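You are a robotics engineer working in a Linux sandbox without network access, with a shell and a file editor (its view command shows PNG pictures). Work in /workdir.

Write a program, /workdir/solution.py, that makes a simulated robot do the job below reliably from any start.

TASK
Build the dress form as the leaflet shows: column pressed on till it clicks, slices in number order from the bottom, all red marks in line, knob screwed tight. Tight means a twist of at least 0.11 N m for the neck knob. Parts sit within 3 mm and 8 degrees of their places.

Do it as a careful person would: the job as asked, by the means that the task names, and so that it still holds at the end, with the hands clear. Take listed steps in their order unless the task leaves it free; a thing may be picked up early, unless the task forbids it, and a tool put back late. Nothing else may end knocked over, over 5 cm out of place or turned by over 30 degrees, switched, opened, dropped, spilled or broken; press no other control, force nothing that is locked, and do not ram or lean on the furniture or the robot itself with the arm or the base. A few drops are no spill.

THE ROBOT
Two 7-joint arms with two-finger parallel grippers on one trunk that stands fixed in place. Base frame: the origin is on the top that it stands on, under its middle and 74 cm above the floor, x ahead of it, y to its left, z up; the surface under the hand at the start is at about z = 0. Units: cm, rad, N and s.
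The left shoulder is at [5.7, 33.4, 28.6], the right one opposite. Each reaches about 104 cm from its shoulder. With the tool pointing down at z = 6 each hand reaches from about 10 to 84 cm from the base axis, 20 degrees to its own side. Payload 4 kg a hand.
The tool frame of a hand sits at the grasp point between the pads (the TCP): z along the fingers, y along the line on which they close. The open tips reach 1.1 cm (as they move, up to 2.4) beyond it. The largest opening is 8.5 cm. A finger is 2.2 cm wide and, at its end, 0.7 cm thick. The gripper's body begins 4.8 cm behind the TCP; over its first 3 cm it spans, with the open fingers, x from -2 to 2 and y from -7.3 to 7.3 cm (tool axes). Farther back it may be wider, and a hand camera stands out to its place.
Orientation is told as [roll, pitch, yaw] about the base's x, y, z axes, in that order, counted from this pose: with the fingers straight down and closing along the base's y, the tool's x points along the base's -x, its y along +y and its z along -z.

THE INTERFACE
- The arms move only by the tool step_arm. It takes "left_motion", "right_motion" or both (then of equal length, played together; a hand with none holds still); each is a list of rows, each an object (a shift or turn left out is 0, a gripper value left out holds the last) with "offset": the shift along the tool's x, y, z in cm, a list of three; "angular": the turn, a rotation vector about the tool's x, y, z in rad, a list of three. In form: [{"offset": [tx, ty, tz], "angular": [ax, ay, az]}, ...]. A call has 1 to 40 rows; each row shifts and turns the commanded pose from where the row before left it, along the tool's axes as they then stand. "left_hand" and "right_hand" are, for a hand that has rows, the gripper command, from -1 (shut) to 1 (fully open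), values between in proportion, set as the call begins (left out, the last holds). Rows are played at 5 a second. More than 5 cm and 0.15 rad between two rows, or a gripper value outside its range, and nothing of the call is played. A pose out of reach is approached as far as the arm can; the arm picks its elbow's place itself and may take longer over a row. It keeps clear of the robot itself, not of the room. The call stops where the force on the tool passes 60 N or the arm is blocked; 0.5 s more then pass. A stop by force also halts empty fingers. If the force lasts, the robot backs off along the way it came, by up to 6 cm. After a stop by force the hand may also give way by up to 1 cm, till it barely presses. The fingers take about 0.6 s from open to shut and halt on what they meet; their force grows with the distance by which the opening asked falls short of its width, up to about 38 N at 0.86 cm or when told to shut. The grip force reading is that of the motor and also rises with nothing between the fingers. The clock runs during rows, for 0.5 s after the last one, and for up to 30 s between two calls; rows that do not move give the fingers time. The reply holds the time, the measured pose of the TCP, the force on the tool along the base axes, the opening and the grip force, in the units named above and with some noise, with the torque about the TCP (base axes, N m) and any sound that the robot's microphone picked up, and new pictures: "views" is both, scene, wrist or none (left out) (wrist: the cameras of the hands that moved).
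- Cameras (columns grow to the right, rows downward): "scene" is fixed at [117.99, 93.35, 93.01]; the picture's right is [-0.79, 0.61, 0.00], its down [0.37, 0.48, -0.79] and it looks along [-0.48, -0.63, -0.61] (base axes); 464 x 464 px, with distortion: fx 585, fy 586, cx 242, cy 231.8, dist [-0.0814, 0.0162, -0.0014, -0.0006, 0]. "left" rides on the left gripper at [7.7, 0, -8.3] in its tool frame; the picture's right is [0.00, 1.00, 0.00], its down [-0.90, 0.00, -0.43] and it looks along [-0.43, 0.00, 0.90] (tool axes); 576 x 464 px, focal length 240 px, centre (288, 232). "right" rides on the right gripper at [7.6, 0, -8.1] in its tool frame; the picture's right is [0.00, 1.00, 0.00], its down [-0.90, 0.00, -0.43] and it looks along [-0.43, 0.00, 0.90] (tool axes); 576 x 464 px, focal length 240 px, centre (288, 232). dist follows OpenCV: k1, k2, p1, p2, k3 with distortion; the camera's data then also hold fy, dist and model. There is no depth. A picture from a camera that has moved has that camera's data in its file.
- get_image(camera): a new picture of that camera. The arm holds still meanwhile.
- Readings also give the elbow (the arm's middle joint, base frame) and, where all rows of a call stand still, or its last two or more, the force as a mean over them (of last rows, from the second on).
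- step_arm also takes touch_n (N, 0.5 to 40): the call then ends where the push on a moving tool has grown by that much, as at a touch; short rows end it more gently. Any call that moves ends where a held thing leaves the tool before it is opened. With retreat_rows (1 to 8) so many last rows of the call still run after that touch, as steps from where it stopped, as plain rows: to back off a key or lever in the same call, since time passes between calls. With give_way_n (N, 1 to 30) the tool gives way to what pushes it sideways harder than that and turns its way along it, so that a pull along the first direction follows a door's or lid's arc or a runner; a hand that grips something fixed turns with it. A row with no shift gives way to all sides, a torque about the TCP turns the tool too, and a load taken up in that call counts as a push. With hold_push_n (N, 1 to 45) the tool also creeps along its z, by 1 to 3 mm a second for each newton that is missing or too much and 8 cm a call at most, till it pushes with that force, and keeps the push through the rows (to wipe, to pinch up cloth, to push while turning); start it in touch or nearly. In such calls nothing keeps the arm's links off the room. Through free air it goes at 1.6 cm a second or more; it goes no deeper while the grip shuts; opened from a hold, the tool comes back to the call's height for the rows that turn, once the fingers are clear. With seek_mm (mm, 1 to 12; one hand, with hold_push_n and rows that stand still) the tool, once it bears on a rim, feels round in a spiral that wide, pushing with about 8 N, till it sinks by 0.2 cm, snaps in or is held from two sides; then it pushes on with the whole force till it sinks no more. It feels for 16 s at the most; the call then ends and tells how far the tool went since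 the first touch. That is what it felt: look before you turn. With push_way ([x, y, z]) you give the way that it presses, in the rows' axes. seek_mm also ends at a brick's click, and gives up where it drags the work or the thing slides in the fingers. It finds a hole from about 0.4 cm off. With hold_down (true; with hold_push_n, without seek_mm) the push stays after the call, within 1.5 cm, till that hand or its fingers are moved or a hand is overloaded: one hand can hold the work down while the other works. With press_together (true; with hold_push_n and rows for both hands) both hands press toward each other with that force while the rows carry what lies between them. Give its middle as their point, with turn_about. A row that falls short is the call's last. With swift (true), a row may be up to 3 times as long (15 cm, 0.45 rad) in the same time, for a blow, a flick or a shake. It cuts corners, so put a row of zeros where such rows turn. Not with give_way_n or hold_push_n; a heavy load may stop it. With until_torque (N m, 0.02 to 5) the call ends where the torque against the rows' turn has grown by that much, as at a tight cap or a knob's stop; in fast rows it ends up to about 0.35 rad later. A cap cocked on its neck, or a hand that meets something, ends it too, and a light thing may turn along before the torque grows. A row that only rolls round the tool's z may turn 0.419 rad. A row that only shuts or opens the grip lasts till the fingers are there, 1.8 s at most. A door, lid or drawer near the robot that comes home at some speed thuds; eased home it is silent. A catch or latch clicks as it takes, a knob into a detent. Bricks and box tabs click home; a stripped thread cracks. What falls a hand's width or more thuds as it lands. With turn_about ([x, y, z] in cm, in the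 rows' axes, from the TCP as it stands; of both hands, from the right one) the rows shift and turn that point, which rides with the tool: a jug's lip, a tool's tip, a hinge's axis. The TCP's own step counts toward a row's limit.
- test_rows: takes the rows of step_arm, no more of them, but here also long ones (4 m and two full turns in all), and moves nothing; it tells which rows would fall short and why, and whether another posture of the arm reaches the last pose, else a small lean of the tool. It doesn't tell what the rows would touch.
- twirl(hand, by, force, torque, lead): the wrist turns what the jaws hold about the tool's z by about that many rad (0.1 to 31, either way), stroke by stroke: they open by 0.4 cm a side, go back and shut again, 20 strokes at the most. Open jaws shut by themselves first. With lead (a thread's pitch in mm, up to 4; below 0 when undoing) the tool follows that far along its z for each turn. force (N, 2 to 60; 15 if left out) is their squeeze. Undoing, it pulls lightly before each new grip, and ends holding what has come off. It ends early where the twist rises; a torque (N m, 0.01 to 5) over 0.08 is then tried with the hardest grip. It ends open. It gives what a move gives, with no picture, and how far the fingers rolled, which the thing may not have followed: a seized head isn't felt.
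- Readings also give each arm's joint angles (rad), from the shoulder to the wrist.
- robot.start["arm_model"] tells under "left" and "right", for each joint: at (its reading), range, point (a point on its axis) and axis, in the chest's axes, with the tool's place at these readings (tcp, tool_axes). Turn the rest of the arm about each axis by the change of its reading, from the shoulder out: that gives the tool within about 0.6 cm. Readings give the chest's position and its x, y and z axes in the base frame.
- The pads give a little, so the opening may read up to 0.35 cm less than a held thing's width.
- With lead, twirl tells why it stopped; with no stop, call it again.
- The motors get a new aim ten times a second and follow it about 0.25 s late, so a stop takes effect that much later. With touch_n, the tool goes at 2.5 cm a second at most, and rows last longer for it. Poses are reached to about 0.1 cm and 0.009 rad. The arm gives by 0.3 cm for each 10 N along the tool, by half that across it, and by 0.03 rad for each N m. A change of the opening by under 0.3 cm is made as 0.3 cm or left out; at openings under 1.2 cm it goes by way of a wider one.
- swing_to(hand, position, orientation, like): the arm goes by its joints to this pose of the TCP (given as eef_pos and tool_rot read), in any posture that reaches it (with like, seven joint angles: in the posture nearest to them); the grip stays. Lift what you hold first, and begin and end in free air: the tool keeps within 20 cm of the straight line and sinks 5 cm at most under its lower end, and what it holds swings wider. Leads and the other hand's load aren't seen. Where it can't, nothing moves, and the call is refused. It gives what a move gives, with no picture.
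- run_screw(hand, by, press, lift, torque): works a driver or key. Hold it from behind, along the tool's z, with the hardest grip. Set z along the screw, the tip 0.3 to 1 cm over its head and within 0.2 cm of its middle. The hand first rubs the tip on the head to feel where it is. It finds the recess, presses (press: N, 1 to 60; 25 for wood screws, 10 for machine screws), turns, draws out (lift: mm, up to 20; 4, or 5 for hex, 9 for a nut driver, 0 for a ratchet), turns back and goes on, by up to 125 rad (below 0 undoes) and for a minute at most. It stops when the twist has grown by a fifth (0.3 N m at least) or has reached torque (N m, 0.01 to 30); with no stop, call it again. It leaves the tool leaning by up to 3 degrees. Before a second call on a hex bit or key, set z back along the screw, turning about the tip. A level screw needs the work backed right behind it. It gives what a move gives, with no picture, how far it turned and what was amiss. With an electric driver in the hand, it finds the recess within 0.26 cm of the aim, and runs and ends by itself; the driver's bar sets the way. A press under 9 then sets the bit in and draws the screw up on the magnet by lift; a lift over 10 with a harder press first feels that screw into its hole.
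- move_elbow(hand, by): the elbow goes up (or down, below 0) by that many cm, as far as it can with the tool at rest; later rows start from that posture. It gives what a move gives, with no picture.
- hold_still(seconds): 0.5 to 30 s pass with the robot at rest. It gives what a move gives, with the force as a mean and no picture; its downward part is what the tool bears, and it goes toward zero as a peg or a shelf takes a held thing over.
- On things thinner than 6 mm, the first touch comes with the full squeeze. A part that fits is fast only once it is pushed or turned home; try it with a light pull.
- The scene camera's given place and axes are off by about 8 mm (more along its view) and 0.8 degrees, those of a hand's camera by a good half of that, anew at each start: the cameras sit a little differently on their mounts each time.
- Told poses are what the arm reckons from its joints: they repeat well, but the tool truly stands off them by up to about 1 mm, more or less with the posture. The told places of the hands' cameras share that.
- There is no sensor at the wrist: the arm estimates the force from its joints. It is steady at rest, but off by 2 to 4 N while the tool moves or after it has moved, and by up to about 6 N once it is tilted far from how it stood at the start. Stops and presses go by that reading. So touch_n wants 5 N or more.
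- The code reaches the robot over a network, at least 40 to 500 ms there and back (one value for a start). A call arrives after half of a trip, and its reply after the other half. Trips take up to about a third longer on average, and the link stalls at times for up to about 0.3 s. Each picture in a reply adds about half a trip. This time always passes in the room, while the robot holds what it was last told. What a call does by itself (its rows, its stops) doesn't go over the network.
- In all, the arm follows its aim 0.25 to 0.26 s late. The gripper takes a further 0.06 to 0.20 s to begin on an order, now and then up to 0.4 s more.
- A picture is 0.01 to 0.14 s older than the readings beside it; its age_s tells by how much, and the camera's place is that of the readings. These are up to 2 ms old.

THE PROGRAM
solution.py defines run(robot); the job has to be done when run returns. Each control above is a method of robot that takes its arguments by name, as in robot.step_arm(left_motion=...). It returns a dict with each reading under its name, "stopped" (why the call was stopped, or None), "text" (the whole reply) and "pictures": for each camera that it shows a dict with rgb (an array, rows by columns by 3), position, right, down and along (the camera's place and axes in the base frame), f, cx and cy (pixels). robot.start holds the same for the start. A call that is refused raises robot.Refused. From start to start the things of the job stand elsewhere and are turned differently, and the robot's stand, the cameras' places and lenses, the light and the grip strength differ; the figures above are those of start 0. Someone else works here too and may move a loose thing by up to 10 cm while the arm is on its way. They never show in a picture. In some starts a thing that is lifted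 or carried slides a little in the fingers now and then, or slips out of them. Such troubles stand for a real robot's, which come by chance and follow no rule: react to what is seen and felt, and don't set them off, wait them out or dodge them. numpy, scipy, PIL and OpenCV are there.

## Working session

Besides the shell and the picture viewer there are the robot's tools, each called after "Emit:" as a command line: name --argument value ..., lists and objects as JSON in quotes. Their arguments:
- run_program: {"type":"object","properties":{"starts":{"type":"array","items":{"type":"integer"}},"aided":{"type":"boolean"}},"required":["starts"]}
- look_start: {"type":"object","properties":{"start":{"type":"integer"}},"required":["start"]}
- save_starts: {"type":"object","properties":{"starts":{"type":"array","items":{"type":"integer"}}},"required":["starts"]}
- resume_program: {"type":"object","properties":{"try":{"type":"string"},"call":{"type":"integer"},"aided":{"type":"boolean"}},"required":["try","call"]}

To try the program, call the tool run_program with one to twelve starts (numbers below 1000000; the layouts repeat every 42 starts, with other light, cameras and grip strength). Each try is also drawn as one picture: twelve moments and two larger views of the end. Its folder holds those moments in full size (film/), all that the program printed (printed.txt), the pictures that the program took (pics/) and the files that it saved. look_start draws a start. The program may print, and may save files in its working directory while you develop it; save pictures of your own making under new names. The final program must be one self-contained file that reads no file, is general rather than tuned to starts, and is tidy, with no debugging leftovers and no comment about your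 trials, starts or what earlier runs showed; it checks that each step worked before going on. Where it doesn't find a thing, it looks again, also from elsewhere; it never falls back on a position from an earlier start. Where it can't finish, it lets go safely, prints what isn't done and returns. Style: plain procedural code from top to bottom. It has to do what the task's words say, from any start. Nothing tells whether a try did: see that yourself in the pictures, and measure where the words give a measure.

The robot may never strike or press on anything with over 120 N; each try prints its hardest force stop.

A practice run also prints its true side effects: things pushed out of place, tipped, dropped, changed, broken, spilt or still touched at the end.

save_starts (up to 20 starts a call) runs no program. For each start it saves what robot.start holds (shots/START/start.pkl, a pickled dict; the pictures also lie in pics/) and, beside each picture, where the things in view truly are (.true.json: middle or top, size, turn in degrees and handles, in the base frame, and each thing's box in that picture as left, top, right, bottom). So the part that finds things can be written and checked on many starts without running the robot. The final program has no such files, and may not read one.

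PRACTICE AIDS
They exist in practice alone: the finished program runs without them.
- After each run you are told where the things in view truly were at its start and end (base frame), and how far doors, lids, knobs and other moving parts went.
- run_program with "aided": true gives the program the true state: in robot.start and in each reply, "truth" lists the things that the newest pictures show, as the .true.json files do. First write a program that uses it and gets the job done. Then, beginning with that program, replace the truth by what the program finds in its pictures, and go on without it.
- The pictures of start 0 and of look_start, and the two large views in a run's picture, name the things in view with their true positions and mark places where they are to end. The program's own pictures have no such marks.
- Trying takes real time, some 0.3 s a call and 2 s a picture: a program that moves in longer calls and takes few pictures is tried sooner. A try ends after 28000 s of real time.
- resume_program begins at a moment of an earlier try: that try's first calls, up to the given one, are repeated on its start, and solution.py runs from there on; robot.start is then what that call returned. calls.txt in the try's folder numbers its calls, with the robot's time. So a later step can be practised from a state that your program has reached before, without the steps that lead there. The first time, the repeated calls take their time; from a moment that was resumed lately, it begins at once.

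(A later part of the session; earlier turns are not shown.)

Emit:
run_program --starts '[0,1,2,4,5,7,9,13,14,16,18,19]'

```text
start 0: the program ran to its end; ended at 1042 s after 439 calls; force stops 0; side effects: none; picture: runs/014_start0/film.png
truly, at the start (base frame, cm): form foot middle [51.5, 7.0, 2.7], turned 90.0 degrees; form slice middle [48.9, 19.2, 2.2], turned 84.0 degrees; form slice middle [39.0, -5.2, 2.2], turned 97.0 degrees; form slice middle [57.0, -14.7, 2.2], turned 175.0 degrees; form slice middle [39.2, 36.6, 2.2], turned -45.0 degrees; form slice middle [59.2, -27.1, 2.2], turned 141.0 degrees; form slice middle [53.9, 48.7, 1.9], turned 1.0 degrees; form slice middle [56.2, 28.5, 2.2], turned 80.0 degrees; form slice middle [42.9, -31.9, 2.2], turned -156.0 degrees; form slice middle [57.3, 18.0, 2.2], turned -91.0 degrees; form slice middle [39.6, -16.6, 2.2], turned 94.0 degrees; form slice middle [49.1, -5.2, 2.2], turned 84.0 degrees; form slice middle [64.8, 36.6, 1.9], turned -97.0 degrees; form slice middle [38.9, 22.7, 2.2], turned 67.0 degrees; form slice middle [48.9, -16.6, 3.4], turned 90.0 degrees; form neck middle [55.7, -36.2, 1.1], turned -22.0 degrees
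truly, at the end (base frame, cm): form foot middle [51.5, 7.0, 2.7], turned 90.0 degrees; form slice middle [51.4, 7.0, 8.2], turned 90.0 degrees; form slice middle [51.3, 7.1, 9.4], turned 91.0 degrees; form slice middle [51.5, 7.1, 10.6], turned 91.0 degrees; form slice middle [51.5, 7.1, 11.8], turned 90.0 degrees; form slice middle [51.5, 7.1, 13.0], turned 90.0 degrees; form slice middle [51.5, 7.0, 14.2], turned 90.0 degrees; form slice middle [51.5, 7.0, 15.4], turned 91.0 degrees; form slice middle [51.7, 7.0, 16.6], turned 91.0 degrees; form slice middle [51.9, 7.0, 17.8], turned 90.0 degrees; form slice middle [51.9, 7.1, 19.0], turned 90.0 degrees; form slice middle [51.7, 7.1, 20.2], turned 90.0 degrees; form slice middle [51.4, 7.1, 21.4], turned 90.0 degrees; form slice middle [51.3, 7.1, 22.6], turned 90.0 degrees; form slice middle [51.3, 7.1, 25.0], turned 90.0 degrees; form neck middle [51.4, 7.2, 25.1], turned 38.0 degrees
 0.  ] [ 0.16  0.22 -0.71]
 724.9    down [ 0.16  0.62 -1.11] False [0.2, 0.1, -2.3]
 729.6    placed [51.48 7.35 24.09 yaw 1.0 tilt 0.1] [ 0.54  0.18 -0.13] 0.64
 734.9 confirm collar collar 0.7 [37.72 7.19 2.18 yaw -0.1 tilt 0.3]
 742.5 pick collar right [37.80 7.18 2.20 yaw -0.4 tilt 0.2] 0.08 0.82 slant 0.0 open 2.0 cost 0.65
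 747.3    shut 2.67 2.66 37.7 [ 0.25 -0.33  0.48] [1.5, 0.8, -2.4]
 751.2    in hand [-0.1  -0.61  0.29] [ 3.7   6.56 -9.9 ] 0.75
 751.2    stack neck [51.47 7.38 24.10 yaw 2.3 tilt 0.1] [-0.17  0.35  0.01] 0.53 off axis [-0.81  3.02]
 754.0    steer [-1.29  0.04  0.  ] [-0.41 -0.04  0.53]
 756.7    down [-0.31  0.26  0.43] False [0.4, -1.0, 0.5]
 761.2    placed [51.38 7.43 26.11 yaw 2.7 tilt 0.1] [-0.91  0.46  0.13] 0.79
 771.3 confirm knob knob 0.85 [43.76 46.38 1.19 yaw 63.0 tilt 0.2]
 771.3 bracing plan left 0.01 [ 2.   -1.48  0.  ] 2.49
 771.3 bracing plan right 0.0 [ 0.   -1.48  0.  ] 2.56
 774.9 pick knob left [43.79 46.37 1.18 yaw 62.5 tilt 0.3] 0.03 0.87 slant 0.0 open 2.0 cost 0.45
 779.9    shut 2.48 2.48 37.9 [-0.43  1.85 -0.15] [-0.9, -1.9, 0.7]
 790.8 brace right [ 0.17  0.75 -0.01  1.8  -1.66  1.4  -0.59] (np.float64(0.0655940661822727), np.float64(0.0008496834681084746))
 795.4    shut 3.24 3.23 38.1 [-0.68 -0.2  -0.82] [0.1, 0.7, -1.9]
 802.0    in hand [-0.71  0.84  0.95] [ -5.67 -11.82  18.04] 0.89
 802.0    stack collar [51.33 7.18 26.11 yaw 1.5 tilt 0.3] [-0.49 -2.5   0.05] 0.76 off axis [-2.21  0.98]
 804.9    steer [-0.79 -1.22  0.  ] [ 0.29  0.12 -0.68]
 807.0    down [0.29 0.22 5.72] True [-0.5, -1.0, 0.4]
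 814.6    first turn 4.6 [ 0.34  0.54 -0.31  1.18  0.15  1.44  1.77] [0.79 2.52 4.82] [-0.7, -0.7, 3.5] 
 817.6    pull [0.  0.1 0.3] [-0.5, -1.4, -3.6] 0.7 
 819.2    pull [0.1 0.  2.5] [-0.4, -0.9, -7.4] 3.6 
 884.2    twirl [-0.83  2.93] [ 0.73 -0.49 -1.  ] 3.73 3.24 fingers rolled: 13.963 / strokes: 5
 958.5    twirl [-0.85  2.92] [ 0.83  0.21 -1.2 ] 3.73 3.24 fingers rolled: 15.708 / strokes: 6
 997.4    twirl [-0.31  0.79] [ 0.63 -0.09 -1.1 ] 3.67 3.24 fingers rolled: 3.473 / strokes: 4 / stopped: the twist at the wrist rose to the torque asked for
1001.0    knob [51.36 7.10 26.68 yaw 1.3 tilt 0.2] [ 0.38 -0.8   2.79] 0.65
1020.1    twirl [-0.63  2.36] [ 0.33 -0.29 -0.1 ] 3.73 3.24 fingers rolled: 0.0 / strokes: 2 / stopped: the twist at the wrist rose to the torque asked for
1023.7    knob [51.38 7.14 26.59 yaw 1.3 tilt 0.2] [ 0.49 -0.42  1.92] 0.81
The dress form is built and its knob is tight.

start 1: the program ran to its end; ended at 1378 s after 627 calls; force stops 0; side effects: none; picture: runs/014_start1/film.png
truly, at the start (base frame, cm): form foot middle [49.6, 10.1, 2.7], turned 158.0 degrees; form slice middle [32.7, 12.6, 2.2], turned -123.0 degrees; form slice middle [46.9, -13.0, 2.2], turned -125.0 degrees; form slice middle [70.0, -7.2, 2.2], turned 35.0 degrees; form slice middle [13.9, 15.3, 2.2], turned 70.0 degrees; form slice middle [78.6, -10.2, 2.2], turned 22.0 degrees; form slice middle [17.1, 38.4, 1.7], turned 136.0 degrees; form slice middle [26.9, 43.9, 1.9], turned 50.0 degrees; form slice middle [67.3, -26.0, 2.2], turned -94.0 degrees; form slice middle [45.7, 24.9, 1.9], turned 163.0 degrees; form slice middle [41.5, -6.2, 2.2], turned 44.0 degrees; form slice middle [52.6, -4.3, 2.2], turned 129.0 degrees;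 form slice middle [36.6, 32.6, 2.2], turned 116.0 degrees; form slice middle [28.2, 5.9, 2.2], turned 132.0 degrees; form slice middle [59.6, -13.3, 3.4], turned 90.0 degrees; form neck middle [80.5, -18.5, 1.1], turned -137.0 degrees
truly, at the end (base frame, cm): form foot middle [49.6, 10.1, 2.7], turned 158.0 degrees; form slice middle [49.5, 10.0, 8.2], turned 157.0 degrees; form slice middle [49.5, 9.9, 9.4], turned 157.0 degrees; form slice middle [49.5, 10.1, 10.6], turned 157.0 degrees; form slice middle [49.6, 10.2, 11.8], turned 157.0 degrees; form slice middle [49.7, 10.3, 13.0], turned 156.0 degrees; form slice middle [49.7, 10.3, 14.2], turned 156.0 degrees; form slice middle [49.7, 10.3, 15.4], turned 156.0 degrees; form slice middle [49.8, 10.4, 16.6], turned 156.0 degrees; form slice middle [49.9, 10.6, 17.8], turned 156.0 degrees; form slice middle [49.9, 10.6, 19.0], turned 155.0 degrees; form slice middle [49.7, 10.4, 20.2], turned 155.0 degrees; form slice middle [49.7, 10.3, 21.4], turned 155.0 degrees; form slice middle [49.6, 10.3, 22.6], turned 155.0 degrees; form slice middle [49.6, 10.3, 25.0], turned 156.0 degrees; form neck middle [49.7, 10.4, 25.1], turned -69.0 degrees
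 926.7 bracing plan right 1.1 [ 3.   -1.48  0.  ] 2.09
 932.5 pick knob right [15.13 27.49 1.20 yaw -51.9 tilt 0.2] 0.05 0.88 slant 0.15 open 2.0 cost 8.54
 938.1    shut 2.48 2.48 35.6 [-0.5   1.08  0.14] [1.4, -0.7, 0.9]
 956.7    in hand [ 0.11 -1.99 -0.09] [ 8.5  -7.49 34.24] 0.76
 961.2 put down [50.89 -5.61 1.20 yaw -60.0 tilt 0.0] True [-0.03  0.43  0.13] [-0.9, -1.4, 1.5]
 972.0 confirm knob knob 0.77 [50.86 -5.56 1.20 yaw -47.8 tilt 0.1]
 972.0 bracing plan left 1.12 [ 1.   -1.57 -0.8 ] 2.32
 972.0 bracing plan right 1.1 [ 3.   -1.48  0.  ] 2.09
 976.2 pick knob right [50.85 -5.56 1.20 yaw -47.7 tilt 0.1] 0.01 0.86 slant 0.0 open 2.0 cost 0.25
 981.9    shut 2.48 2.48 35.6 [-1.02  0.19 -0.15] [-1.5, 1.1, 0.7]
 995.8 brace left [-0.32  1.02 -0.4   1.36 -0.96  1.74 -0.84] (np.float64(0.07360654049668824), np.float64(0.0014250586552602142))
1000.8    shut 6.55 6.56 36.2 [0.22 0.26 0.39] [2.3, 0.8, 1.9]
1005.3    in hand [-0.04  0.1   0.24] [  3.09 -11.01  -4.54] 0.77
1005.3    stack collar [49.46 10.20 26.11 yaw 18.6 tilt 0.1] [-0.18 -0.96  0.07] 0.83 off axis [-1.08  0.61]
1008.8    steer [1.66 0.46 0.  ] [-0.36  0.24 -0.37]
1011.6    down [-0.16  0.34  6.33] True [0.7, 0.1, 1.3]
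1015.9    left the tool right hand out of reach, approached as far as the arm can: row 15 (row 15: joint 7 at its end (1 is at the shoulder); short by 0.0 cm and 0.105 rad) / stopped in row 16 (right hand): the held thing left the tool; the commanded pose is now the measured one 0.0
1017.7    LOST knob [43.72 11.57 22.12 yaw -179.9 tilt 10.4] 
1017.7    stopped 
1017.7    first turn 4.2 [ 1.12  1.02  1.13  0.67 -0.91  1.95 -3.08] [-50.86  16.04 -43.47] [-0.5, -1.1, 2.1] 
1021.0    pull [-0.2 -0.1  3.5] [-0.4, 0.8, 1.6] 0.0 
1022.9    pull [ 0.5 -0.5  6.9] [-0.6, 0.7, -0.1] -0.2 
1024.7    pull [ 0.  -0.4 10.2] [0.0, 0.7, 0.9] -0.1 
1026.5    pull [-0.2 -0.3 13.2] [-0.3, 0.4, 1.7] -0.1 
1029.2    pull [-0.4 -1.  16.1] [0.5, 0.6, 2.0] -0.1 
1055.9 confirm knob None 0.0 
1065.2 looked again 3 [('knob', 0.0)]
1091.2 looked again 8 [('knob', 0.35)]
1105.3 confirm knob knob 0.12 [18.23 1.23 1.23 yaw -21.9 tilt 93.8]
1120.0 REFUSED swing_to it found no way there; nothing moved
1223.7 looked again 18 [('knob', 0.42)]
1234.8 confirm knob knob 0.2 [18.17 1.28 1.25 yaw -77.2 tilt 93.4]
1240.8 confirm knob knob 0.23 [18.11 1.18 1.31 yaw -74.0 tilt 93.3]
1249.4 looked again 3 [('knob', 0.0)]
1279.7 looked again 8 [('knob', 0.0)]
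1373.4 looked again 18 [('knob', 0.0)]
Not in place: knob

start 2: the program ran to its end; ended at 1595 s after 683 calls; force stops 1, the hardest at 60 N; side effects: none; picture: runs/014_start2/film.png
truly, at the start (base frame, cm): form foot middle [45.6, 6.0, 2.7], turned 135.0 degrees; form slice middle [35.1, 12.8, 2.2], turned 129.0 degrees; form slice middle [45.4, -11.5, 2.2], turned 142.0 degrees; form slice middle [74.7, -4.0, 1.9], turned 147.0 degrees; form slice middle [20.2, 14.0, 2.2], turned 135.0 degrees; form slice middle [59.4, 2.6, 2.2], turned 139.0 degrees; form slice middle [19.9, 26.9, 2.2], turned 0.0 degrees; form slice middle [31.8, 22.7, 2.2], turned 28.0 degrees; form slice middle [79.9, -17.2, 2.2], turned -148.0 degrees; form slice middle [48.2, 20.8, 2.2], turned 33.0 degrees; form slice middle [58.1, -16.3, 2.2], turned -39.0 degrees; form slice middle [52.6, -4.3, 2.2], turned 129.0 degrees; form slice middle [31.8, 35.7, 2.2], turned 28.0 degrees; form slice middle [28.2, 5.9, 2.2], turned 132.0 degrees; form slice middle [65.5, -21.0, 3.4], turned 63.0 degrees; form neck middle [64.9, -29.1, 2.2], turned 161.0 degrees
truly, at the end (base frame, cm): form foot middle [45.6, 6.0, 2.7], turned 135.0 degrees; form slice middle [45.5, 5.9, 8.2], turned 135.0 degrees; form slice middle [45.4, 5.9, 9.4], turned 135.0 degrees; form slice middle [45.4, 6.0, 10.6], turned 135.0 degrees; form slice middle [45.5, 6.1, 11.8], turned 134.0 degrees; form slice middle [45.5, 6.1, 13.0], turned 134.0 degrees; form slice middle [45.4, 6.1, 14.2], turned 133.0 degrees; form slice middle [45.4, 6.2, 15.4], turned 133.0 degrees; form slice middle [45.5, 6.2, 16.6], turned 133.0 degrees; form slice middle [45.6, 6.4, 17.8], turned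 133.0 degrees; form slice middle [45.6, 6.4, 19.0], turned 133.0 degrees; form slice middle [45.3, 6.2, 20.2], turned 133.0 degrees; form slice middle [45.2, 6.1, 21.4], turned 133.0 degrees; form slice middle [45.1, 6.1, 22.6], turned 133.0 degrees; form slice middle [55.0, -7.0, 5.0], turned 94.0 degrees; form neck middle [54.8, -7.0, 5.0], turned 78.0 degrees
3, -1.4, 0.7]
1129.6    close_on failed [ 0.05 -0.43  8.18] stops so far: 1, the hardest at 60 N
1153.8    in hand [-0.46 -0.86  0.62] [ 4.29  7.71 -9.51] 0.9
1156.8 put down [55.02 -7.02 1.20 yaw 0.0 tilt 0.0] True [ 0.43 -3.04 31.17] [-0.1, -1.4, 3.9]
1159.9    in hand [-2.5   0.26 -2.57] [-0.21 19.42 -6.8 ] 0.84
1162.7 put down [55.02 -7.02 1.20 yaw 30.0 tilt 0.0] True [2.000e-02 1.230e+00 3.311e+01] [1.4, -1.4, 1.8]
1166.8    in hand [ 0.69 -0.19 -0.49] [-0.34 14.85 -6.69] 0.87
1169.6 put down [55.02 -7.02 1.20 yaw -30.0 tilt 0.0] True [-0.18  1.14 33.43] [-0.9, 1.1, 4.2]
1173.0    in hand [ 1.36 -0.36 -1.58] [-1.42  6.61 13.93] 0.7
1175.8 put down [55.02 -7.02 1.20 yaw -60.0 tilt 0.0] True [ 0.46  0.52 35.27] [-1.1, 1.5, 4.2]
1183.7    in hand [ 0.07  1.22 -1.58] [ -2.75 -14.88  16.25] 0.81
1186.6 put down [55.02 -7.02 1.20 yaw 90.0 tilt 0.0] True [ 1.45 -1.54 36.63] [-0.3, 0.9, 3.3]
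1193.2    in hand [ 0.08 -1.39 -0.13] [  3.6  -11.91 -13.75] 0.85
1196.1 put down [55.02 -7.02 1.20 yaw -90.0 tilt 0.0] True [ 1.14 -1.03 36.74] [-0.6, -0.2, 3.7]
1204.5 confirm knob knob 0.53 [54.65 -8.00 2.53 yaw -101.8 tilt 91.6]
1204.5 bracing plan left 1.32 [ 1.   -1.57 -1.6 ] 2.29
1204.5 bracing plan right 0.83 [ 2.    1.57 -0.8 ] 1.95
1210.9 pick knob left [54.71 -8.35 2.55 yaw -87.2 tilt 91.2] 0.35 -0.46 slant 0.75 open 2.0 cost 9.87
1218.9 confirm knob None 0.0 
1227.1 looked again 3 []
1232.9 confirm knob knob 0.68 [50.02 1.76 2.41 yaw 27.2 tilt 89.6]
1232.9 bracing plan left 1.32 [ 1.   -1.57 -1.6 ] 2.29
1232.9 bracing plan right 0.83 [ 2.    1.57 -0.8 ] 1.95
1254.2 pick knob right [49.86 1.66 2.39 yaw 27.8 tilt 89.5] 0.18 -0.22 slant 0.75 open 2.0 cost 10.52
1261.6 confirm knob knob 0.68 [49.81 1.68 2.37 yaw -103.6 tilt 89.5]
1261.6 bracing plan left 1.32 [ 1.   -1.57 -1.6 ] 2.29
1261.6 bracing plan right 0.83 [ 2.    1.57 -0.8 ] 1.95
1267.2 pick knob right [49.79 1.75 2.38 yaw -105.4 tilt 89.4] 0.07 0.59 slant 0.75 open 2.0 cost 10.04
1272.5    shut 2.6 2.48 23.9 [-0.73 -0.01  2.24] [-1.1, -0.8, 2.5]
1292.0    in hand [-2.03 -0.69  0.25] [ 9.25  1.41 13.53] 0.71
1295.9 put down [55.02 -7.02 1.20 yaw 0.0 tilt 0.0] False [-1.13 -0.18  1.21] [-0.7, 1.1, 2.5]
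1317.8 confirm knob None 0.0 
1335.1 looked again 3 [('knob', 0.0)]
1362.0 looked again 8 [('knob', 0.0)]
1456.8 looked again 18 [('knob', 0.0)]
1464.9 confirm knob None 0.0 
1473.2 looked again 3 [('knob', 0.0)]
1503.0 looked again 8 [('knob', 0.0)]
1589.8 looked again 18 [('knob', 0.0)]
Not in place: knob

start 4: the program ran to its end; ended at 940 s after 549 calls; force stops 0; side effects: none; picture: runs/014_start4/film.png
truly, at the start (base frame, cm): form foot middle [49.1, 2.5, 2.7], turned 135.0 degrees; form slice middle [32.3, 18.0, 2.2], turned -118.0 degrees; form slice middle [48.9, -15.0, 2.2], turned 142.0 degrees; form slice middle [70.4, -11.4, 2.2], turned -101.0 degrees; form slice middle [18.0, 12.0, 2.2], turned 173.0 degrees; form slice middle [66.4, 2.7, 2.2], turned -120.0 degrees; form slice middle [27.2, 25.8, 2.2], turned -58.0 degrees; form slice middle [31.9, 32.8, 2.2], turned -117.0 degrees; form slice middle [84.0, -13.9, 2.0], turned -142.0 degrees; form slice middle [45.9, 16.5, 2.2], turned 135.0 degrees; form slice middle [67.7, -27.6, 2.2], turned 112.0 degrees; form slice middle [56.1, -7.8, 2.2], turned 129.0 degrees; form slice middle [42.2, 26.1, 2.2], turned 134.0 degrees; form slice middle [28.5, 4.2, 2.2], turned 101.0 degrees; form slice middle [58.7, -19.2, 3.4], turned 15.0 degrees; form neck middle [73.4, 0.2, 1.1], turned -50.0 degrees
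truly, at the end (base frame, cm): form foot middle [49.2, 2.5, 2.7], turned 135.0 degrees; form slice middle [49.1, 2.4, 8.2], turned 135.0 degrees; form slice middle [49.1, 2.4, 9.4], turned 135.0 degrees; form slice middle [49.2, 2.5, 10.6], turned 135.0 degrees; form slice middle [49.2, 2.6, 11.8], turned 135.0 degrees; form slice middle [49.2, 2.7, 13.0], turned 135.0 degrees; form slice middle [49.2, 2.7, 14.2], turned 135.0 degrees; form slice middle [49.2, 2.7, 15.4], turned 135.0 degrees; form slice middle [49.3, 2.8, 16.6], turned 135.0 degrees; form slice middle [49.5, 2.9, 17.8], turned 135.0 degrees; form slice middle [49.5, 2.9, 19.0], turned 135.0 degrees; form slice middle [49.3, 2.7, 20.2], turned 135.0 degrees; form slice middle [49.2, 2.5, 21.4], turned 135.0 degrees; form slice middle [49.2, 2.4, 22.6], turned 135.0 degrees; form slice middle [49.2, 2.4, 25.0], turned 135.0 degrees; form neck middle [49.2, 2.5, 25.1], turned -101.0 degrees
t 0.0] [ 0.22 -0.26 -0.17] 0.86 off axis [0.88 0.48]
 580.6    steer [-0.32 -0.36 -0.  ] [0.32 0.36 0.77]
 582.4    down [-0.48 -0.54 -0.73] False [-0.3, 0.4, 0.0]
 587.1    placed [49.15 2.54 22.87 yaw 135.5 tilt 0.1] [-0.65 -0.54 -0.28] 0.96
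 592.8 confirm neck neck 0.83 [72.58 -0.37 1.27 yaw 146.0 tilt 91.2]
 604.0 pick neck left [74.15 0.88 1.23 yaw -39.2 tilt 89.1] 0.06 0.73 slant 0.75 open 2.0 cost 10.42
 609.4    shut 2.4 2.4 43.0 [ 0.44 -0.77 -0.94] [0.1, 1.5, 0.4]
 644.2    in hand [ 0.23  1.   -0.71] [-8.46 17.82  7.06] 0.72
 647.9 put down [47.35 -13.35 1.20 yaw 30.0 tilt 0.0] True [-0.76  0.56 -0.05] [-1.4, -1.1, 1.6]
 656.1 confirm neck neck 0.93 [47.21 -13.36 1.20 yaw -21.4 tilt 0.3]
 665.0 pick neck left [47.22 -13.37 1.20 yaw -21.4 tilt 0.3] 0.01 0.89 slant 0.0 open 2.0 cost 0.24
 670.7    shut 2.27 2.4 42.2 [-0.43 -0.79  0.1 ] [0.9, 1.3, 0.0]
 674.5    in hand [-0.55  0.41  0.53] [19.76 -4.17 24.17] 0.74
 674.5    stack slice 14 [49.20 2.57 22.90 yaw 135.3 tilt 0.1] [ 0.54  0.23 -0.02] 0.97 off axis [0.76 0.17]
 677.1    steer [-0.04  0.52 -0.  ] [-0.06  0.68  0.06]
 681.5    down [ 0.44 -0.52 -0.44] False [0.8, 1.4, -0.2]
 685.8    far fit neck 0.66 0.78 (np.float64(0.25987193339536896), np.float64(0.04771724294954224))
 685.8    placed [49.32 2.56 23.86 yaw 0.9 tilt 2.7] [ 1.18 -0.1  -2.38] 0.78
 691.0 confirm collar collar 0.8 [39.48 -7.14 2.14 yaw -0.1 tilt 0.2]
 698.8 pick collar left [39.51 -7.16 2.15 yaw -0.6 tilt 0.3] 0.03 0.83 slant 0.0 open 2.0 cost 0.65
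 703.4    shut 0.57 2.66 40.4 [ 2.22 -2.94  8.54] [0.3, 0.9, 12.2]
 704.8    close_on failed [ 0.22 -0.74  8.44] 
 709.6 looked again 2 [('collar', 0.41)]
 714.0 confirm collar collar 0.31 [39.66 -6.46 1.96 yaw -0.0 tilt 0.3]
 720.2 looked again 3 [('collar', 0.44)]
 724.9 confirm collar collar 0.32 [39.67 -6.47 2.00 yaw -0.0 tilt 0.3]
 752.6 looked again 8 [('collar', 0.57)]
 761.7 confirm collar collar 0.39 [39.64 -6.52 2.28 yaw 0.3 tilt 0.3]
 820.8 looked again 18 [('collar', 0.45)]
 827.7 confirm collar collar 0.31 [39.60 -6.51 2.21 yaw 0.0 tilt 0.5]
 832.4 confirm collar collar 0.31 [39.56 -6.48 2.08 yaw 0.1 tilt 0.2]
 838.9 looked again 3 [('collar', 0.39)]
 843.5 confirm collar collar 0.33 [39.61 -6.49 2.32 yaw -0.3 tilt 0.6]
 865.1 looked again 8 [('collar', 0.53)]
 871.4 confirm collar collar 0.34 [39.62 -6.53 2.23 yaw 0.4 tilt 0.3]
 924.3 looked again 18 [('collar', 0.46)]
 931.7 confirm collar collar 0.36 [39.61 -6.49 2.31 yaw -0.5 tilt 0.1]
Not in place: collar, knob

start 5: the program ran to its end; ended at 946 s after 418 calls; force stops 0; side effects: none; picture: runs/014_start5/film.png
truly, at the start (base frame, cm): form foot middle [56.5, 2.0, 2.7], turned 90.0 degrees; form slice middle [53.9, 14.2, 2.2], turned 84.0 degrees; form slice middle [44.1, -6.7, 2.2], turned 22.0 degrees; form slice middle [66.7, -23.8, 2.2], turned 109.0 degrees; form slice middle [38.1, 29.3, 1.9], turned -104.0 degrees; form slice middle [66.3, -12.2, 2.2], turned -10.0 degrees; form slice middle [46.0, 34.0, 2.2], turned 88.0 degrees; form slice middle [51.3, 25.7, 2.2], turned 154.0 degrees; form slice middle [56.3, -34.5, 2.2], turned -166.0 degrees; form slice middle [62.1, 14.1, 2.2], turned 64.0 degrees; form slice middle [44.6, -21.6, 2.2], turned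 94.0 degrees; form slice middle [54.1, -10.2, 2.2], turned 84.0 degrees; form slice middle [66.8, 35.6, 2.2], turned 150.0 degrees; form slice middle [44.1, 14.2, 2.2], turned 87.0 degrees; form slice middle [52.4, -20.1, 3.4], turned 102.0 degrees; form neck middle [49.2, -33.8, 2.2], turned -136.0 degrees
truly, at the end (base frame, cm): form foot middle [56.5, 2.0, 2.7], turned 90.0 degrees; form slice middle [56.4, 2.0, 8.2], turned 90.0 degrees; form slice middle [56.3, 2.1, 9.4], turned 90.0 degrees; form slice middle [56.4, 2.0, 10.6], turned 90.0 degrees; form slice middle [56.6, 2.0, 11.8], turned 90.0 degrees; form slice middle [56.7, 2.0, 13.0], turned 90.0 degrees; form slice middle [56.7, 2.1, 14.2], turned 90.0 degrees; form slice middle [56.7, 2.0, 15.4], turned 91.0 degrees; form slice middle [56.8, 2.1, 16.6], turned 91.0 degrees; form slice middle [57.0, 2.1, 17.8], turned 91.0 degrees; form slice middle [57.0, 2.1, 19.0], turned 90.0 degrees; form slice middle [56.8, 2.1, 20.2], turned 90.0 degrees; form slice middle [56.6, 2.1, 21.4], turned 90.0 degrees; form slice middle [56.6, 2.1, 22.6], turned 90.0 degrees; form slice middle [56.6, 2.1, 25.0], turned 90.0 degrees; form neck middle [56.7, 2.0, 25.1], turned -58.0 degrees
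 yaw -0.1 tilt 0.2] 0.02 0.8 slant 0.0 open 2.0 cost 0.64
 646.5    shut 2.67 2.66 33.2 [0.48 0.26 1.09] [-1.7, -2.9, 0.3]
 651.5    in hand [ 0.39 -0.45  0.54] [-14.83 -14.29 -10.07] 0.84
 651.5    stack neck [56.80 2.11 24.10 yaw 133.9 tilt 0.0] [-0.31 -0.05 -0.03] 0.68 off axis [2.09 1.36]
 653.4    steer [-0.13  0.45 -0.  ] [ 0.13 -0.45  1.38]
 655.9    down [ 0.83 -0.35 -0.02] False [0.6, 0.5, 1.1]
 660.6    placed [56.83 2.10 26.10 yaw 43.6 tilt 0.1] [ 0.22 -0.06  0.02] 0.81
 670.0 confirm knob knob 0.91 [62.36 49.93 1.13 yaw -82.1 tilt 88.9]
 670.0 bracing plan left 0.0 [ 2.   -1.48  0.  ] 2.58
 670.0 bracing plan right 0.0 [ 0.   -1.48  0.  ] 2.52
 674.2 pick knob left [62.34 50.05 1.14 yaw -86.4 tilt 88.7] 0.12 0.96 slant 0.9 open 2.0 cost 10.09
 679.1    shut 2.39 2.48 33.5 [1.07 0.16 0.58] [2.1, 1.2, -0.2]
 693.4    in hand [ 0.38 -1.05  0.47] [  1.59   4.71 -14.96] 0.93
 697.2 put down [44.08 11.98 1.20 yaw -120.0 tilt 0.0] True [-0.15  0.46 -0.44] [0.5, -0.1, 0.9]
 705.2 confirm knob knob 0.91 [44.15 12.11 1.21 yaw 71.7 tilt 0.1]
 705.2 bracing plan left 0.0 [ 2.   -1.48  0.  ] 2.58
 705.2 bracing plan right 0.0 [ 0.   -1.48  0.  ] 2.52
 709.5 pick knob left [44.18 12.11 1.21 yaw 71.6 tilt 0.1] 0.03 0.91 slant 0.0 open 2.0 cost 0.26
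 714.3    shut 2.39 2.48 33.3 [ 0.51  0.53 -0.47] [1.8, 0.2, -0.3]
 725.9 brace right [ 0.04  0.82 -0.02  1.63 -1.54  1.46 -0.7 ] (np.float64(0.10729749271848714), np.float64(0.0028080910436502748))
 730.5    shut 3.25 3.23 32.5 [-0.45  0.37 -0.62] [-0.9, 0.8, 1.8]
 735.9    in hand [-0.6   0.51  1.23] [-10.09   4.13 -16.52] 0.87
 735.9    stack collar [56.77 2.04 26.09 yaw 44.5 tilt 0.1] [-0.51 -0.6  -0.06] 0.75 off axis [1.79 0.7 ]
 738.8    steer [ 0.66 -0.94 -0.  ] [-0.16 -0.06  0.53]
 741.2    down [ 0.14 -0.26  5.73] True [1.3, 0.6, 0.2]
 747.8    first turn 3.78 [ 0.37  0.76 -0.47  0.82  0.31  1.6   2.53] [0.54 0.24 4.53] [1.7, 1.1, 6.3] 
 750.8    pull [-0.4  0.   0.3] [3.5, 2.1, -1.0] 0.4 
 752.4    pull [ 0.1 -0.1  2. ] [2.8, 2.0, -6.5] 2.3 
 828.5    twirl [-0.63  2.83] [-0.05  1.27 -0.7 ] 3.6 3.25 fingers rolled: 16.057 / strokes: 6
 903.7    twirl [-0.65  2.82] [-0.55  0.37 -2.4 ] 3.6 3.25 fingers rolled: 15.708 / strokes: 6
 931.7    twirl [-0.31  1.18] [-0.15  0.87 -0.5 ] 3.69 3.25 fingers rolled: 2.094 / strokes: 3 / stopped: the twist at the wrist rose to the torque asked for
 935.4    knob [56.73 2.04 26.50 yaw 44.3 tilt 0.2] [-0.44 -0.02  1.03] 0.86
The dress form is built and its knob is tight.

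start 7: the program ran to its end; ended at 1017 s after 464 calls; force stops 0; side effects: none; picture: runs/014_start7/film.png
truly, at the start (base frame, cm): form foot middle [51.5, 7.0, 2.7], turned 90.0 degrees; form slice middle [50.7, 19.0, 2.2], turned 174.0 degrees; form slice middle [39.3, -6.8, 2.2], turned -176.0 degrees; form slice middle [64.7, -16.1, 2.0], turned -115.0 degrees; form slice middle [33.3, 37.7, 1.9], turned 90.0 degrees; form slice middle [64.6, -0.3, 1.9], turned -109.0 degrees; form slice middle [41.1, 40.6, 2.2], turned 142.0 degrees; form slice middle [41.0, 31.8, 2.2], turned 14.0 degrees; form slice middle [49.8, -33.5, 2.2], turned -167.0 degrees; form slice middle [59.2, 19.2, 2.2], turned 90.0 degrees; form slice middle [39.6, -26.6, 2.2], turned -76.0 degrees; form slice middle [51.2, -8.6, 2.2], turned 138.0 degrees; form slice middle [60.3, 34.0, 2.2], turned 171.0 degrees; form slice middle [38.8, 14.1, 2.2], turned -146.0 degrees; form slice middle [48.3, -17.8, 3.4], turned -152.0 degrees; form neck middle [61.6, -31.4, 2.2], turned -75.0 degrees
truly, at the end (base frame, cm): form foot middle [51.5, 7.0, 2.7], turned 90.0 degrees; form slice middle [51.4, 7.0, 8.2], turned 89.0 degrees; form slice middle [51.4, 7.0, 9.4], turned 89.0 degrees; form slice middle [51.5, 7.0, 10.6], turned 89.0 degrees; form slice middle [51.7, 7.0, 11.8], turned 89.0 degrees; form slice middle [51.7, 7.0, 13.0], turned 89.0 degrees; form slice middle [51.7, 7.0, 14.2], turned 89.0 degrees; form slice middle [51.7, 7.1, 15.4], turned 89.0 degrees; form slice middle [51.8, 7.0, 16.6], turned 89.0 degrees; form slice middle [52.0, 7.0, 17.8], turned 89.0 degrees; form slice middle [52.1, 7.0, 19.0], turned 89.0 degrees; form slice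 middle [51.9, 7.0, 20.2], turned 89.0 degrees; form slice middle [51.7, 7.0, 21.4], turned 89.0 degrees; form slice middle [51.6, 7.0, 22.6], turned 89.0 degrees; form slice middle [51.6, 7.0, 25.0], turned 90.0 degrees; form neck middle [51.6, 7.0, 25.1], turned -9.0 degrees
24.4 [-0.96  0.57  0.88] [0.3, 2.1, -1.6]
 732.9    in hand [-0.48 -0.46  1.65] [-6.16 -6.26  8.  ] 0.83
 732.9    stack slice 14 [51.66 7.02 22.89 yaw 89.5 tilt 0.0] [-0.21  0.16 -0.12] 0.96 off axis [ 0.66 -0.16]
 734.5    steer [ 0.39 -0.16 -0.  ] [-0.39  0.16  1.28]
 738.9    down [-1.09  0.66  0.28] False [0.3, 1.1, -0.8]
 743.3    placed [51.60 7.10 24.08 yaw -0.0 tilt 0.2] [-0.55  0.85 -0.19] 0.7
 748.2 confirm collar collar 0.8 [37.81 7.04 2.25 yaw -0.1 tilt 0.2]
 759.0 pick collar right [37.91 6.99 2.24 yaw -1.8 tilt 0.4] 0.12 0.77 slant 0.0 open 2.0 cost 0.66
 763.8    shut 2.69 2.66 23.4 [-0.13 -0.28 -0.55] [1.4, 0.1, -1.0]
 767.6    in hand [-0.48  0.45  0.76] [-3.25  2.29 -3.42] 0.75
 767.6    stack neck [51.63 7.11 24.10 yaw -0.3 tilt 0.1] [ 0.29  0.13 -0.02] 0.59 off axis [0.4  0.82]
 769.2    steer [-0.27  0.02  0.  ] [ 0.27 -0.02 -0.31]
 771.6    down [0.07 0.08 0.59] False [0.2, 1.1, 2.5]
 776.0    placed [51.64 7.17 26.10 yaw -0.6 tilt 0.1] [0.06 0.51 0.03] 0.77
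 787.6 confirm knob knob 0.81 [56.05 50.25 -0.00 yaw -85.8 tilt 0.0]
 787.6 bracing plan left 0.04 [ 2.   -1.48  0.  ] 2.44
 787.6 bracing plan right 0.0 [ 0.   -1.48  0.  ] 2.57
 790.4 pick knob left [56.05 50.24 -0.01 yaw -85.7 tilt 0.1] 0.02 0.82 slant 0.0 open 2.0 cost 0.23
 794.8    shut 2.43 2.48 23.2 [1.43 0.31 0.36] [0.9, 1.7, 0.7]
 805.0 brace right [ 0.16  0.75 -0.02  1.8  -1.66  1.39 -0.59] (np.float64(0.0649804608983929), np.float64(0.004565567613703953))
 809.4    shut 3.23 3.23 23.7 [0.22 0.43 0.58] [3.1, 2.1, -0.1]
 812.9    in hand [0.65 1.64 0.42] [ 8.01 -8.    0.19] 0.88
 812.9    stack collar [51.56 7.20 26.09 yaw -1.6 tilt 0.0] [-0.75  0.35 -0.07] 0.7 off axis [-0.29  1.68]
 815.5    steer [ 0.33 -0.52 -0.  ] [ 0.37 -0.18  0.94]
 817.5    down [-0.23 -0.28  6.94] True [0.2, 1.1, 2.6]
 825.0    first turn 4.6 [ 0.06  0.71 -0.98  1.13  0.56  1.57  1.31] [ 0.67 -0.58  5.74] [-0.6, -1.2, 5.0] 
 827.8    pull [-0.1  0.3  0.9] [0.3, -2.2, -1.9] 1.7 
 829.4    pull [0.  0.5 2.3] [1.0, -2.4, -3.5] 3.5 
 892.2    twirl [-0.96  3.05] [ 1.09 -1.51 -0.9 ] 3.58 3.23 fingers rolled: 14.312 / strokes: 6
 965.5    twirl [-0.86  2.91] [ 1.29 -1.21 -2.  ] 3.65 3.23 fingers rolled: 15.533 / strokes: 6
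1003.4    twirl [-0.27  0.57] [ 0.99 -0.91 -0.3 ] 3.71 3.23 fingers rolled: 3.368 / strokes: 4 / stopped: the twist at the wrist rose to the torque asked for
1006.9    knob [51.59 7.08 26.51 yaw -1.6 tilt 0.2] [ 0.3  -1.2   1.14] 0.84
The dress form is built and its knob is tight.

start 9: the program ran to its end; ended at 564 s after 333 calls; force stops 0; side effects: df neck is still touched; picture: runs/014_start9/film.png
truly, at the start (base frame, cm): form foot middle [45.6, 6.0, 2.7], turned 135.0 degrees; form slice middle [35.1, 12.8, 2.2], turned 129.0 degrees; form slice middle [45.4, -11.5, 2.2], turned 142.0 degrees; form slice middle [65.8, -4.3, 2.2], turned -43.0 degrees; form slice middle [13.3, 11.8, 1.9], turned 47.0 degrees; form slice middle [61.0, 4.8, 2.2], turned -125.0 degrees; form slice middle [10.7, 26.0, 2.2], turned 37.0 degrees; form slice middle [27.4, 41.6, 2.2], turned 174.0 degrees; form slice middle [67.8, -27.8, 2.2], turned -123.0 degrees; form slice middle [23.7, 20.4, 2.2], turned 166.0 degrees; form slice middle [53.9, -19.1, 2.2], turned 139.0 degrees; form slice middle [52.6, -4.3, 2.2], turned 129.0 degrees; form slice middle [32.9, 30.2, 2.2], turned -20.0 degrees; form slice middle [28.2, 5.9, 2.2], turned 132.0 degrees; form slice middle [60.3, -23.5, 3.4], turned 41.0 degrees; form neck middle [72.8, 0.1, 1.1], turned -39.0 degrees
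truly, at the end (base frame, cm): form foot middle [45.6, 6.0, 2.7], turned 135.0 degrees; form slice middle [45.5, 5.9, 8.2], turned 136.0 degrees; form slice middle [45.5, 5.8, 9.4], turned 136.0 degrees; form slice middle [45.6, 6.0, 10.6], turned 136.0 degrees; form slice middle [45.7, 6.0, 11.8], turned 136.0 degrees; form slice middle [45.8, 6.0, 13.0], turned 136.0 degrees; form slice middle [45.7, 6.1, 14.2], turned 136.0 degrees; form slice middle [45.7, 6.1, 15.4], turned 136.0 degrees; form slice middle [45.8, 6.2, 16.6], turned 136.0 degrees; form slice middle [45.9, 6.3, 17.8], turned 136.0 degrees; form slice middle [45.9, 6.4, 19.0], turned 136.0 degrees; form slice middle [45.7, 6.1, 20.2], turned 136.0 degrees; form slice middle [45.6, 6.0, 21.4], turned 136.0 degrees; form slice middle [45.6, 5.9, 22.6], turned 136.0 degrees; form slice middle [45.6, 5.9, 25.0], turned 136.0 degrees; form neck middle [46.8, -54.4, 32.2], turned 22.0 degrees
.1, 1.2]
 435.3    placed [45.46 6.08 18.09 yaw 136.0 tilt 0.1] [-0.16  0.54 -0.15] 0.93
 447.2 pick slice 11 right [52.38 -4.38 1.20 yaw 129.0 tilt 0.2] 0.07 0.93 slant 0.0 open 1.2 cost 0.95
 451.7    shut 5.28 5.27 37.9 [0.21 0.7  1.1 ] [-0.9, 0.8, 1.5]
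 456.4    in hand [-0.07 -0.65  0.67] [ 2.87  9.36 -3.61] 0.85
 456.4    stack slice 10 [45.46 6.06 18.07 yaw 135.9 tilt 0.0] [ 0.07 -0.17 -0.28] 0.92 off axis [-0.56  0.5 ]
 458.9    steer [-0.05  0.6  -0.  ] [ 0.05 -0.5   0.97]
 460.7    down [ 0.15 -0.1   0.57] False [-2.2, 0.9, 1.9]
 465.0    placed [45.41 6.09 19.28 yaw 136.3 tilt 0.1] [-0.57  0.27 -0.21] 0.9
 473.1 pick slice 12 right [32.75 30.19 1.19 yaw -20.4 tilt 0.4] 0.02 0.93 slant 0.0 open 1.2 cost 0.8
 477.8    shut 4.55 4.54 38.1 [-0.29 -0.07  1.35] [-2.5, 2.0, 1.0]
 485.2    in hand [-1.56  0.08  0.25] [-7.91  1.11  1.01] 0.85
 485.2    stack slice 11 [45.38 6.09 19.29 yaw 136.3 tilt 0.0] [-0.25  0.04 -0.06] 0.92 off axis [-1.37  0.81]
 487.8    steer [-0.58 -0.48 -0.  ] [-0.42 -0.62  0.61]
 489.8    down [ 0.48 -0.72  0.21] False [-1.6, 0.3, 1.1]
 494.2    placed [45.40 6.02 20.48 yaw 136.5 tilt 0.1] [ 0.15 -0.67 -0.23] 0.91
 498.7 pick slice 13 right [28.18 5.92 1.21 yaw 131.9 tilt 0.4] 0.04 0.94 slant 0.0 open 1.2 cost 0.77
 503.7    shut 3.8 3.79 37.5 [0.2  0.44 1.15] [-1.8, -0.4, 1.0]
 507.8    in hand [-0.23 -0.34  0.79] [-3.96  3.18  0.02] 0.88
 507.8    stack slice 12 [45.42 6.03 20.47 yaw 136.5 tilt 0.0] [ 0.22  0.03 -0.27] 0.91 off axis [-1.01  0.17]
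 509.3    steer [-0.46  0.12 -0.  ] [ 0.46 -0.12  1.59]
 511.3    down [ 1.16 -0.12  0.49] False [-0.8, 0.2, -0.6]
 515.8    placed [45.48 6.01 21.68 yaw 136.2 tilt 0.0] [ 0.61 -0.14 -0.15] 0.84
 522.3 pick slice 14 right [60.19 -23.47 1.21 yaw 40.7 tilt 0.2] 0.02 0.82 slant 0.0 open 1.2 cost 0.74
 527.4    shut 3.25 3.23 37.7 [0.44 0.46 0.43] [-1.3, 0.2, 0.3]
 532.4    in hand [ 1.05 -0.51  0.29] [ 4.73 10.55 -5.07] 0.59
 532.4    stack slice 13 [45.52 6.00 21.68 yaw 136.1 tilt 0.1] [ 0.4  -0.1  -0.15] 0.87 off axis [ 0.   -0.06]
 534.9    steer [ 0.48 -0.26 -0.  ] [-0.28  0.06  0.68]
 536.7    down [0.32 0.26 0.28] False [-0.8, 0.7, -0.3]
 541.0    placed [45.55 6.01 22.88 yaw 136.0 tilt 0.3] [ 0.27  0.09 -0.21] 0.96
 546.5 confirm neck neck 0.86 [71.97 -0.69 1.23 yaw 168.1 tilt 91.7]
 553.8 pick neck right [73.31 0.94 1.18 yaw -17.0 tilt 88.7] 0.11 0.6 slant 0.55 open 2.0 cost 10.17
 558.1    shut 2.39 2.4 38.4 [0.49 1.45 0.54] [-2.0, -0.2, -0.9]
Not in place: neck, collar, knob

start 13: the program ran to its end; ended at 1197 s after 451 calls; force stops 0; side effects: none; picture: runs/014_start13/film.png
truly, at the start (base frame, cm): form foot middle [51.5, 7.0, 2.7], turned 90.0 degrees; form slice middle [48.9, 19.2, 2.2], turned 84.0 degrees; form slice middle [39.0, -5.2, 2.2], turned 97.0 degrees; form slice middle [61.8, -33.7, 2.2], turned -168.0 degrees; form slice middle [34.7, 35.0, 2.2], turned -127.0 degrees; form slice middle [58.9, -5.2, 2.2], turned 94.0 degrees; form slice middle [44.7, 41.2, 2.2], turned -128.0 degrees; form slice middle [44.9, 28.8, 2.2], turned -147.0 degrees; form slice middle [47.2, -33.7, 2.2], turned 31.0 degrees; form slice middle [61.7, 24.3, 2.2], turned 35.0 degrees; form slice middle [40.1, -16.5, 2.2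], turned -51.0 degrees; form slice middle [48.1, -6.1, 2.2], turned -175.0 degrees; form slice middle [62.6, 34.4, 2.2], turned -147.0 degrees; form slice middle [39.1, 19.2, 2.2], turned 87.0 degrees; form slice middle [50.0, -24.6, 3.4], turned -128.0 degrees; form neck middle [63.4, -25.6, 2.2], turned 32.0 degrees
truly, at the end (base frame, cm): form foot middle [51.5, 7.0, 2.7], turned 90.0 degrees; form slice middle [51.3, 7.0, 8.2], turned 88.0 degrees; form slice middle [51.3, 7.1, 9.4], turned 89.0 degrees; form slice middle [51.4, 7.0, 10.6], turned 89.0 degrees; form slice middle [51.5, 7.0, 11.8], turned 89.0 degrees; form slice middle [51.5, 7.0, 13.0], turned 89.0 degrees; form slice middle [51.5, 7.0, 14.2], turned 89.0 degrees; form slice middle [51.5, 7.0, 15.4], turned 89.0 degrees; form slice middle [51.6, 7.0, 16.6], turned 89.0 degrees; form slice middle [51.7, 7.0, 17.8], turned 89.0 degrees; form slice middle [51.8, 6.9, 19.0], turned 89.0 degrees; form slice middle [51.5, 7.0, 20.2], turned 89.0 degrees; form slice middle [51.3, 7.0, 21.4], turned 89.0 degrees; form slice middle [51.2, 7.0, 22.6], turned 89.0 degrees; form slice middle [51.2, 7.0, 25.0], turned 89.0 degrees; form neck middle [51.3, 7.1, 25.1], turned 16.0 degrees
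ut 2.45 2.48 34.3 [0.88 0.39 0.25] [-2.9, -1.8, 1.8]
 864.7 no glide left [-1.02  0.96 -0.24  1.52 -0.72  1.14  2.37] [48.2 -8.2  9.1]
 876.3 no glide left [-1.02  0.62 -0.25  1.29 -0.72  1.55  1.98] [39.1 -4.4  9.1]
 884.9    far fit knob 0.56 0.68 (np.float64(0.1871199296172805), np.float64(0.086712139118951))
 884.9    in hand [-1.56 -0.44  2.62] [   5.55 -111.12  -10.93] 0.68
 889.2 put down [47.94 -9.55 2.44 yaw 119.5 tilt 90.0] False [ 0.02 -0.58 -0.57] [-0.7, -1.7, 1.5]
 901.7 confirm knob knob 0.86 [47.67 -9.61 2.36 yaw -1.5 tilt 89.3]
 901.7 bracing plan left 0.0 [ 2.   -1.48  0.  ] 2.56
 901.7 bracing plan right 0.0 [ 0.   -1.48  0.  ] 2.56
 907.0 pick knob left [47.63 -9.66 2.37 yaw -13.2 tilt 89.4] 0.06 0.9 slant 0.9 open 2.0 cost 10.21
 913.1    shut 2.4 2.48 34.9 [-0.42 -0.22  0.21] [-1.4, -2.6, -0.7]
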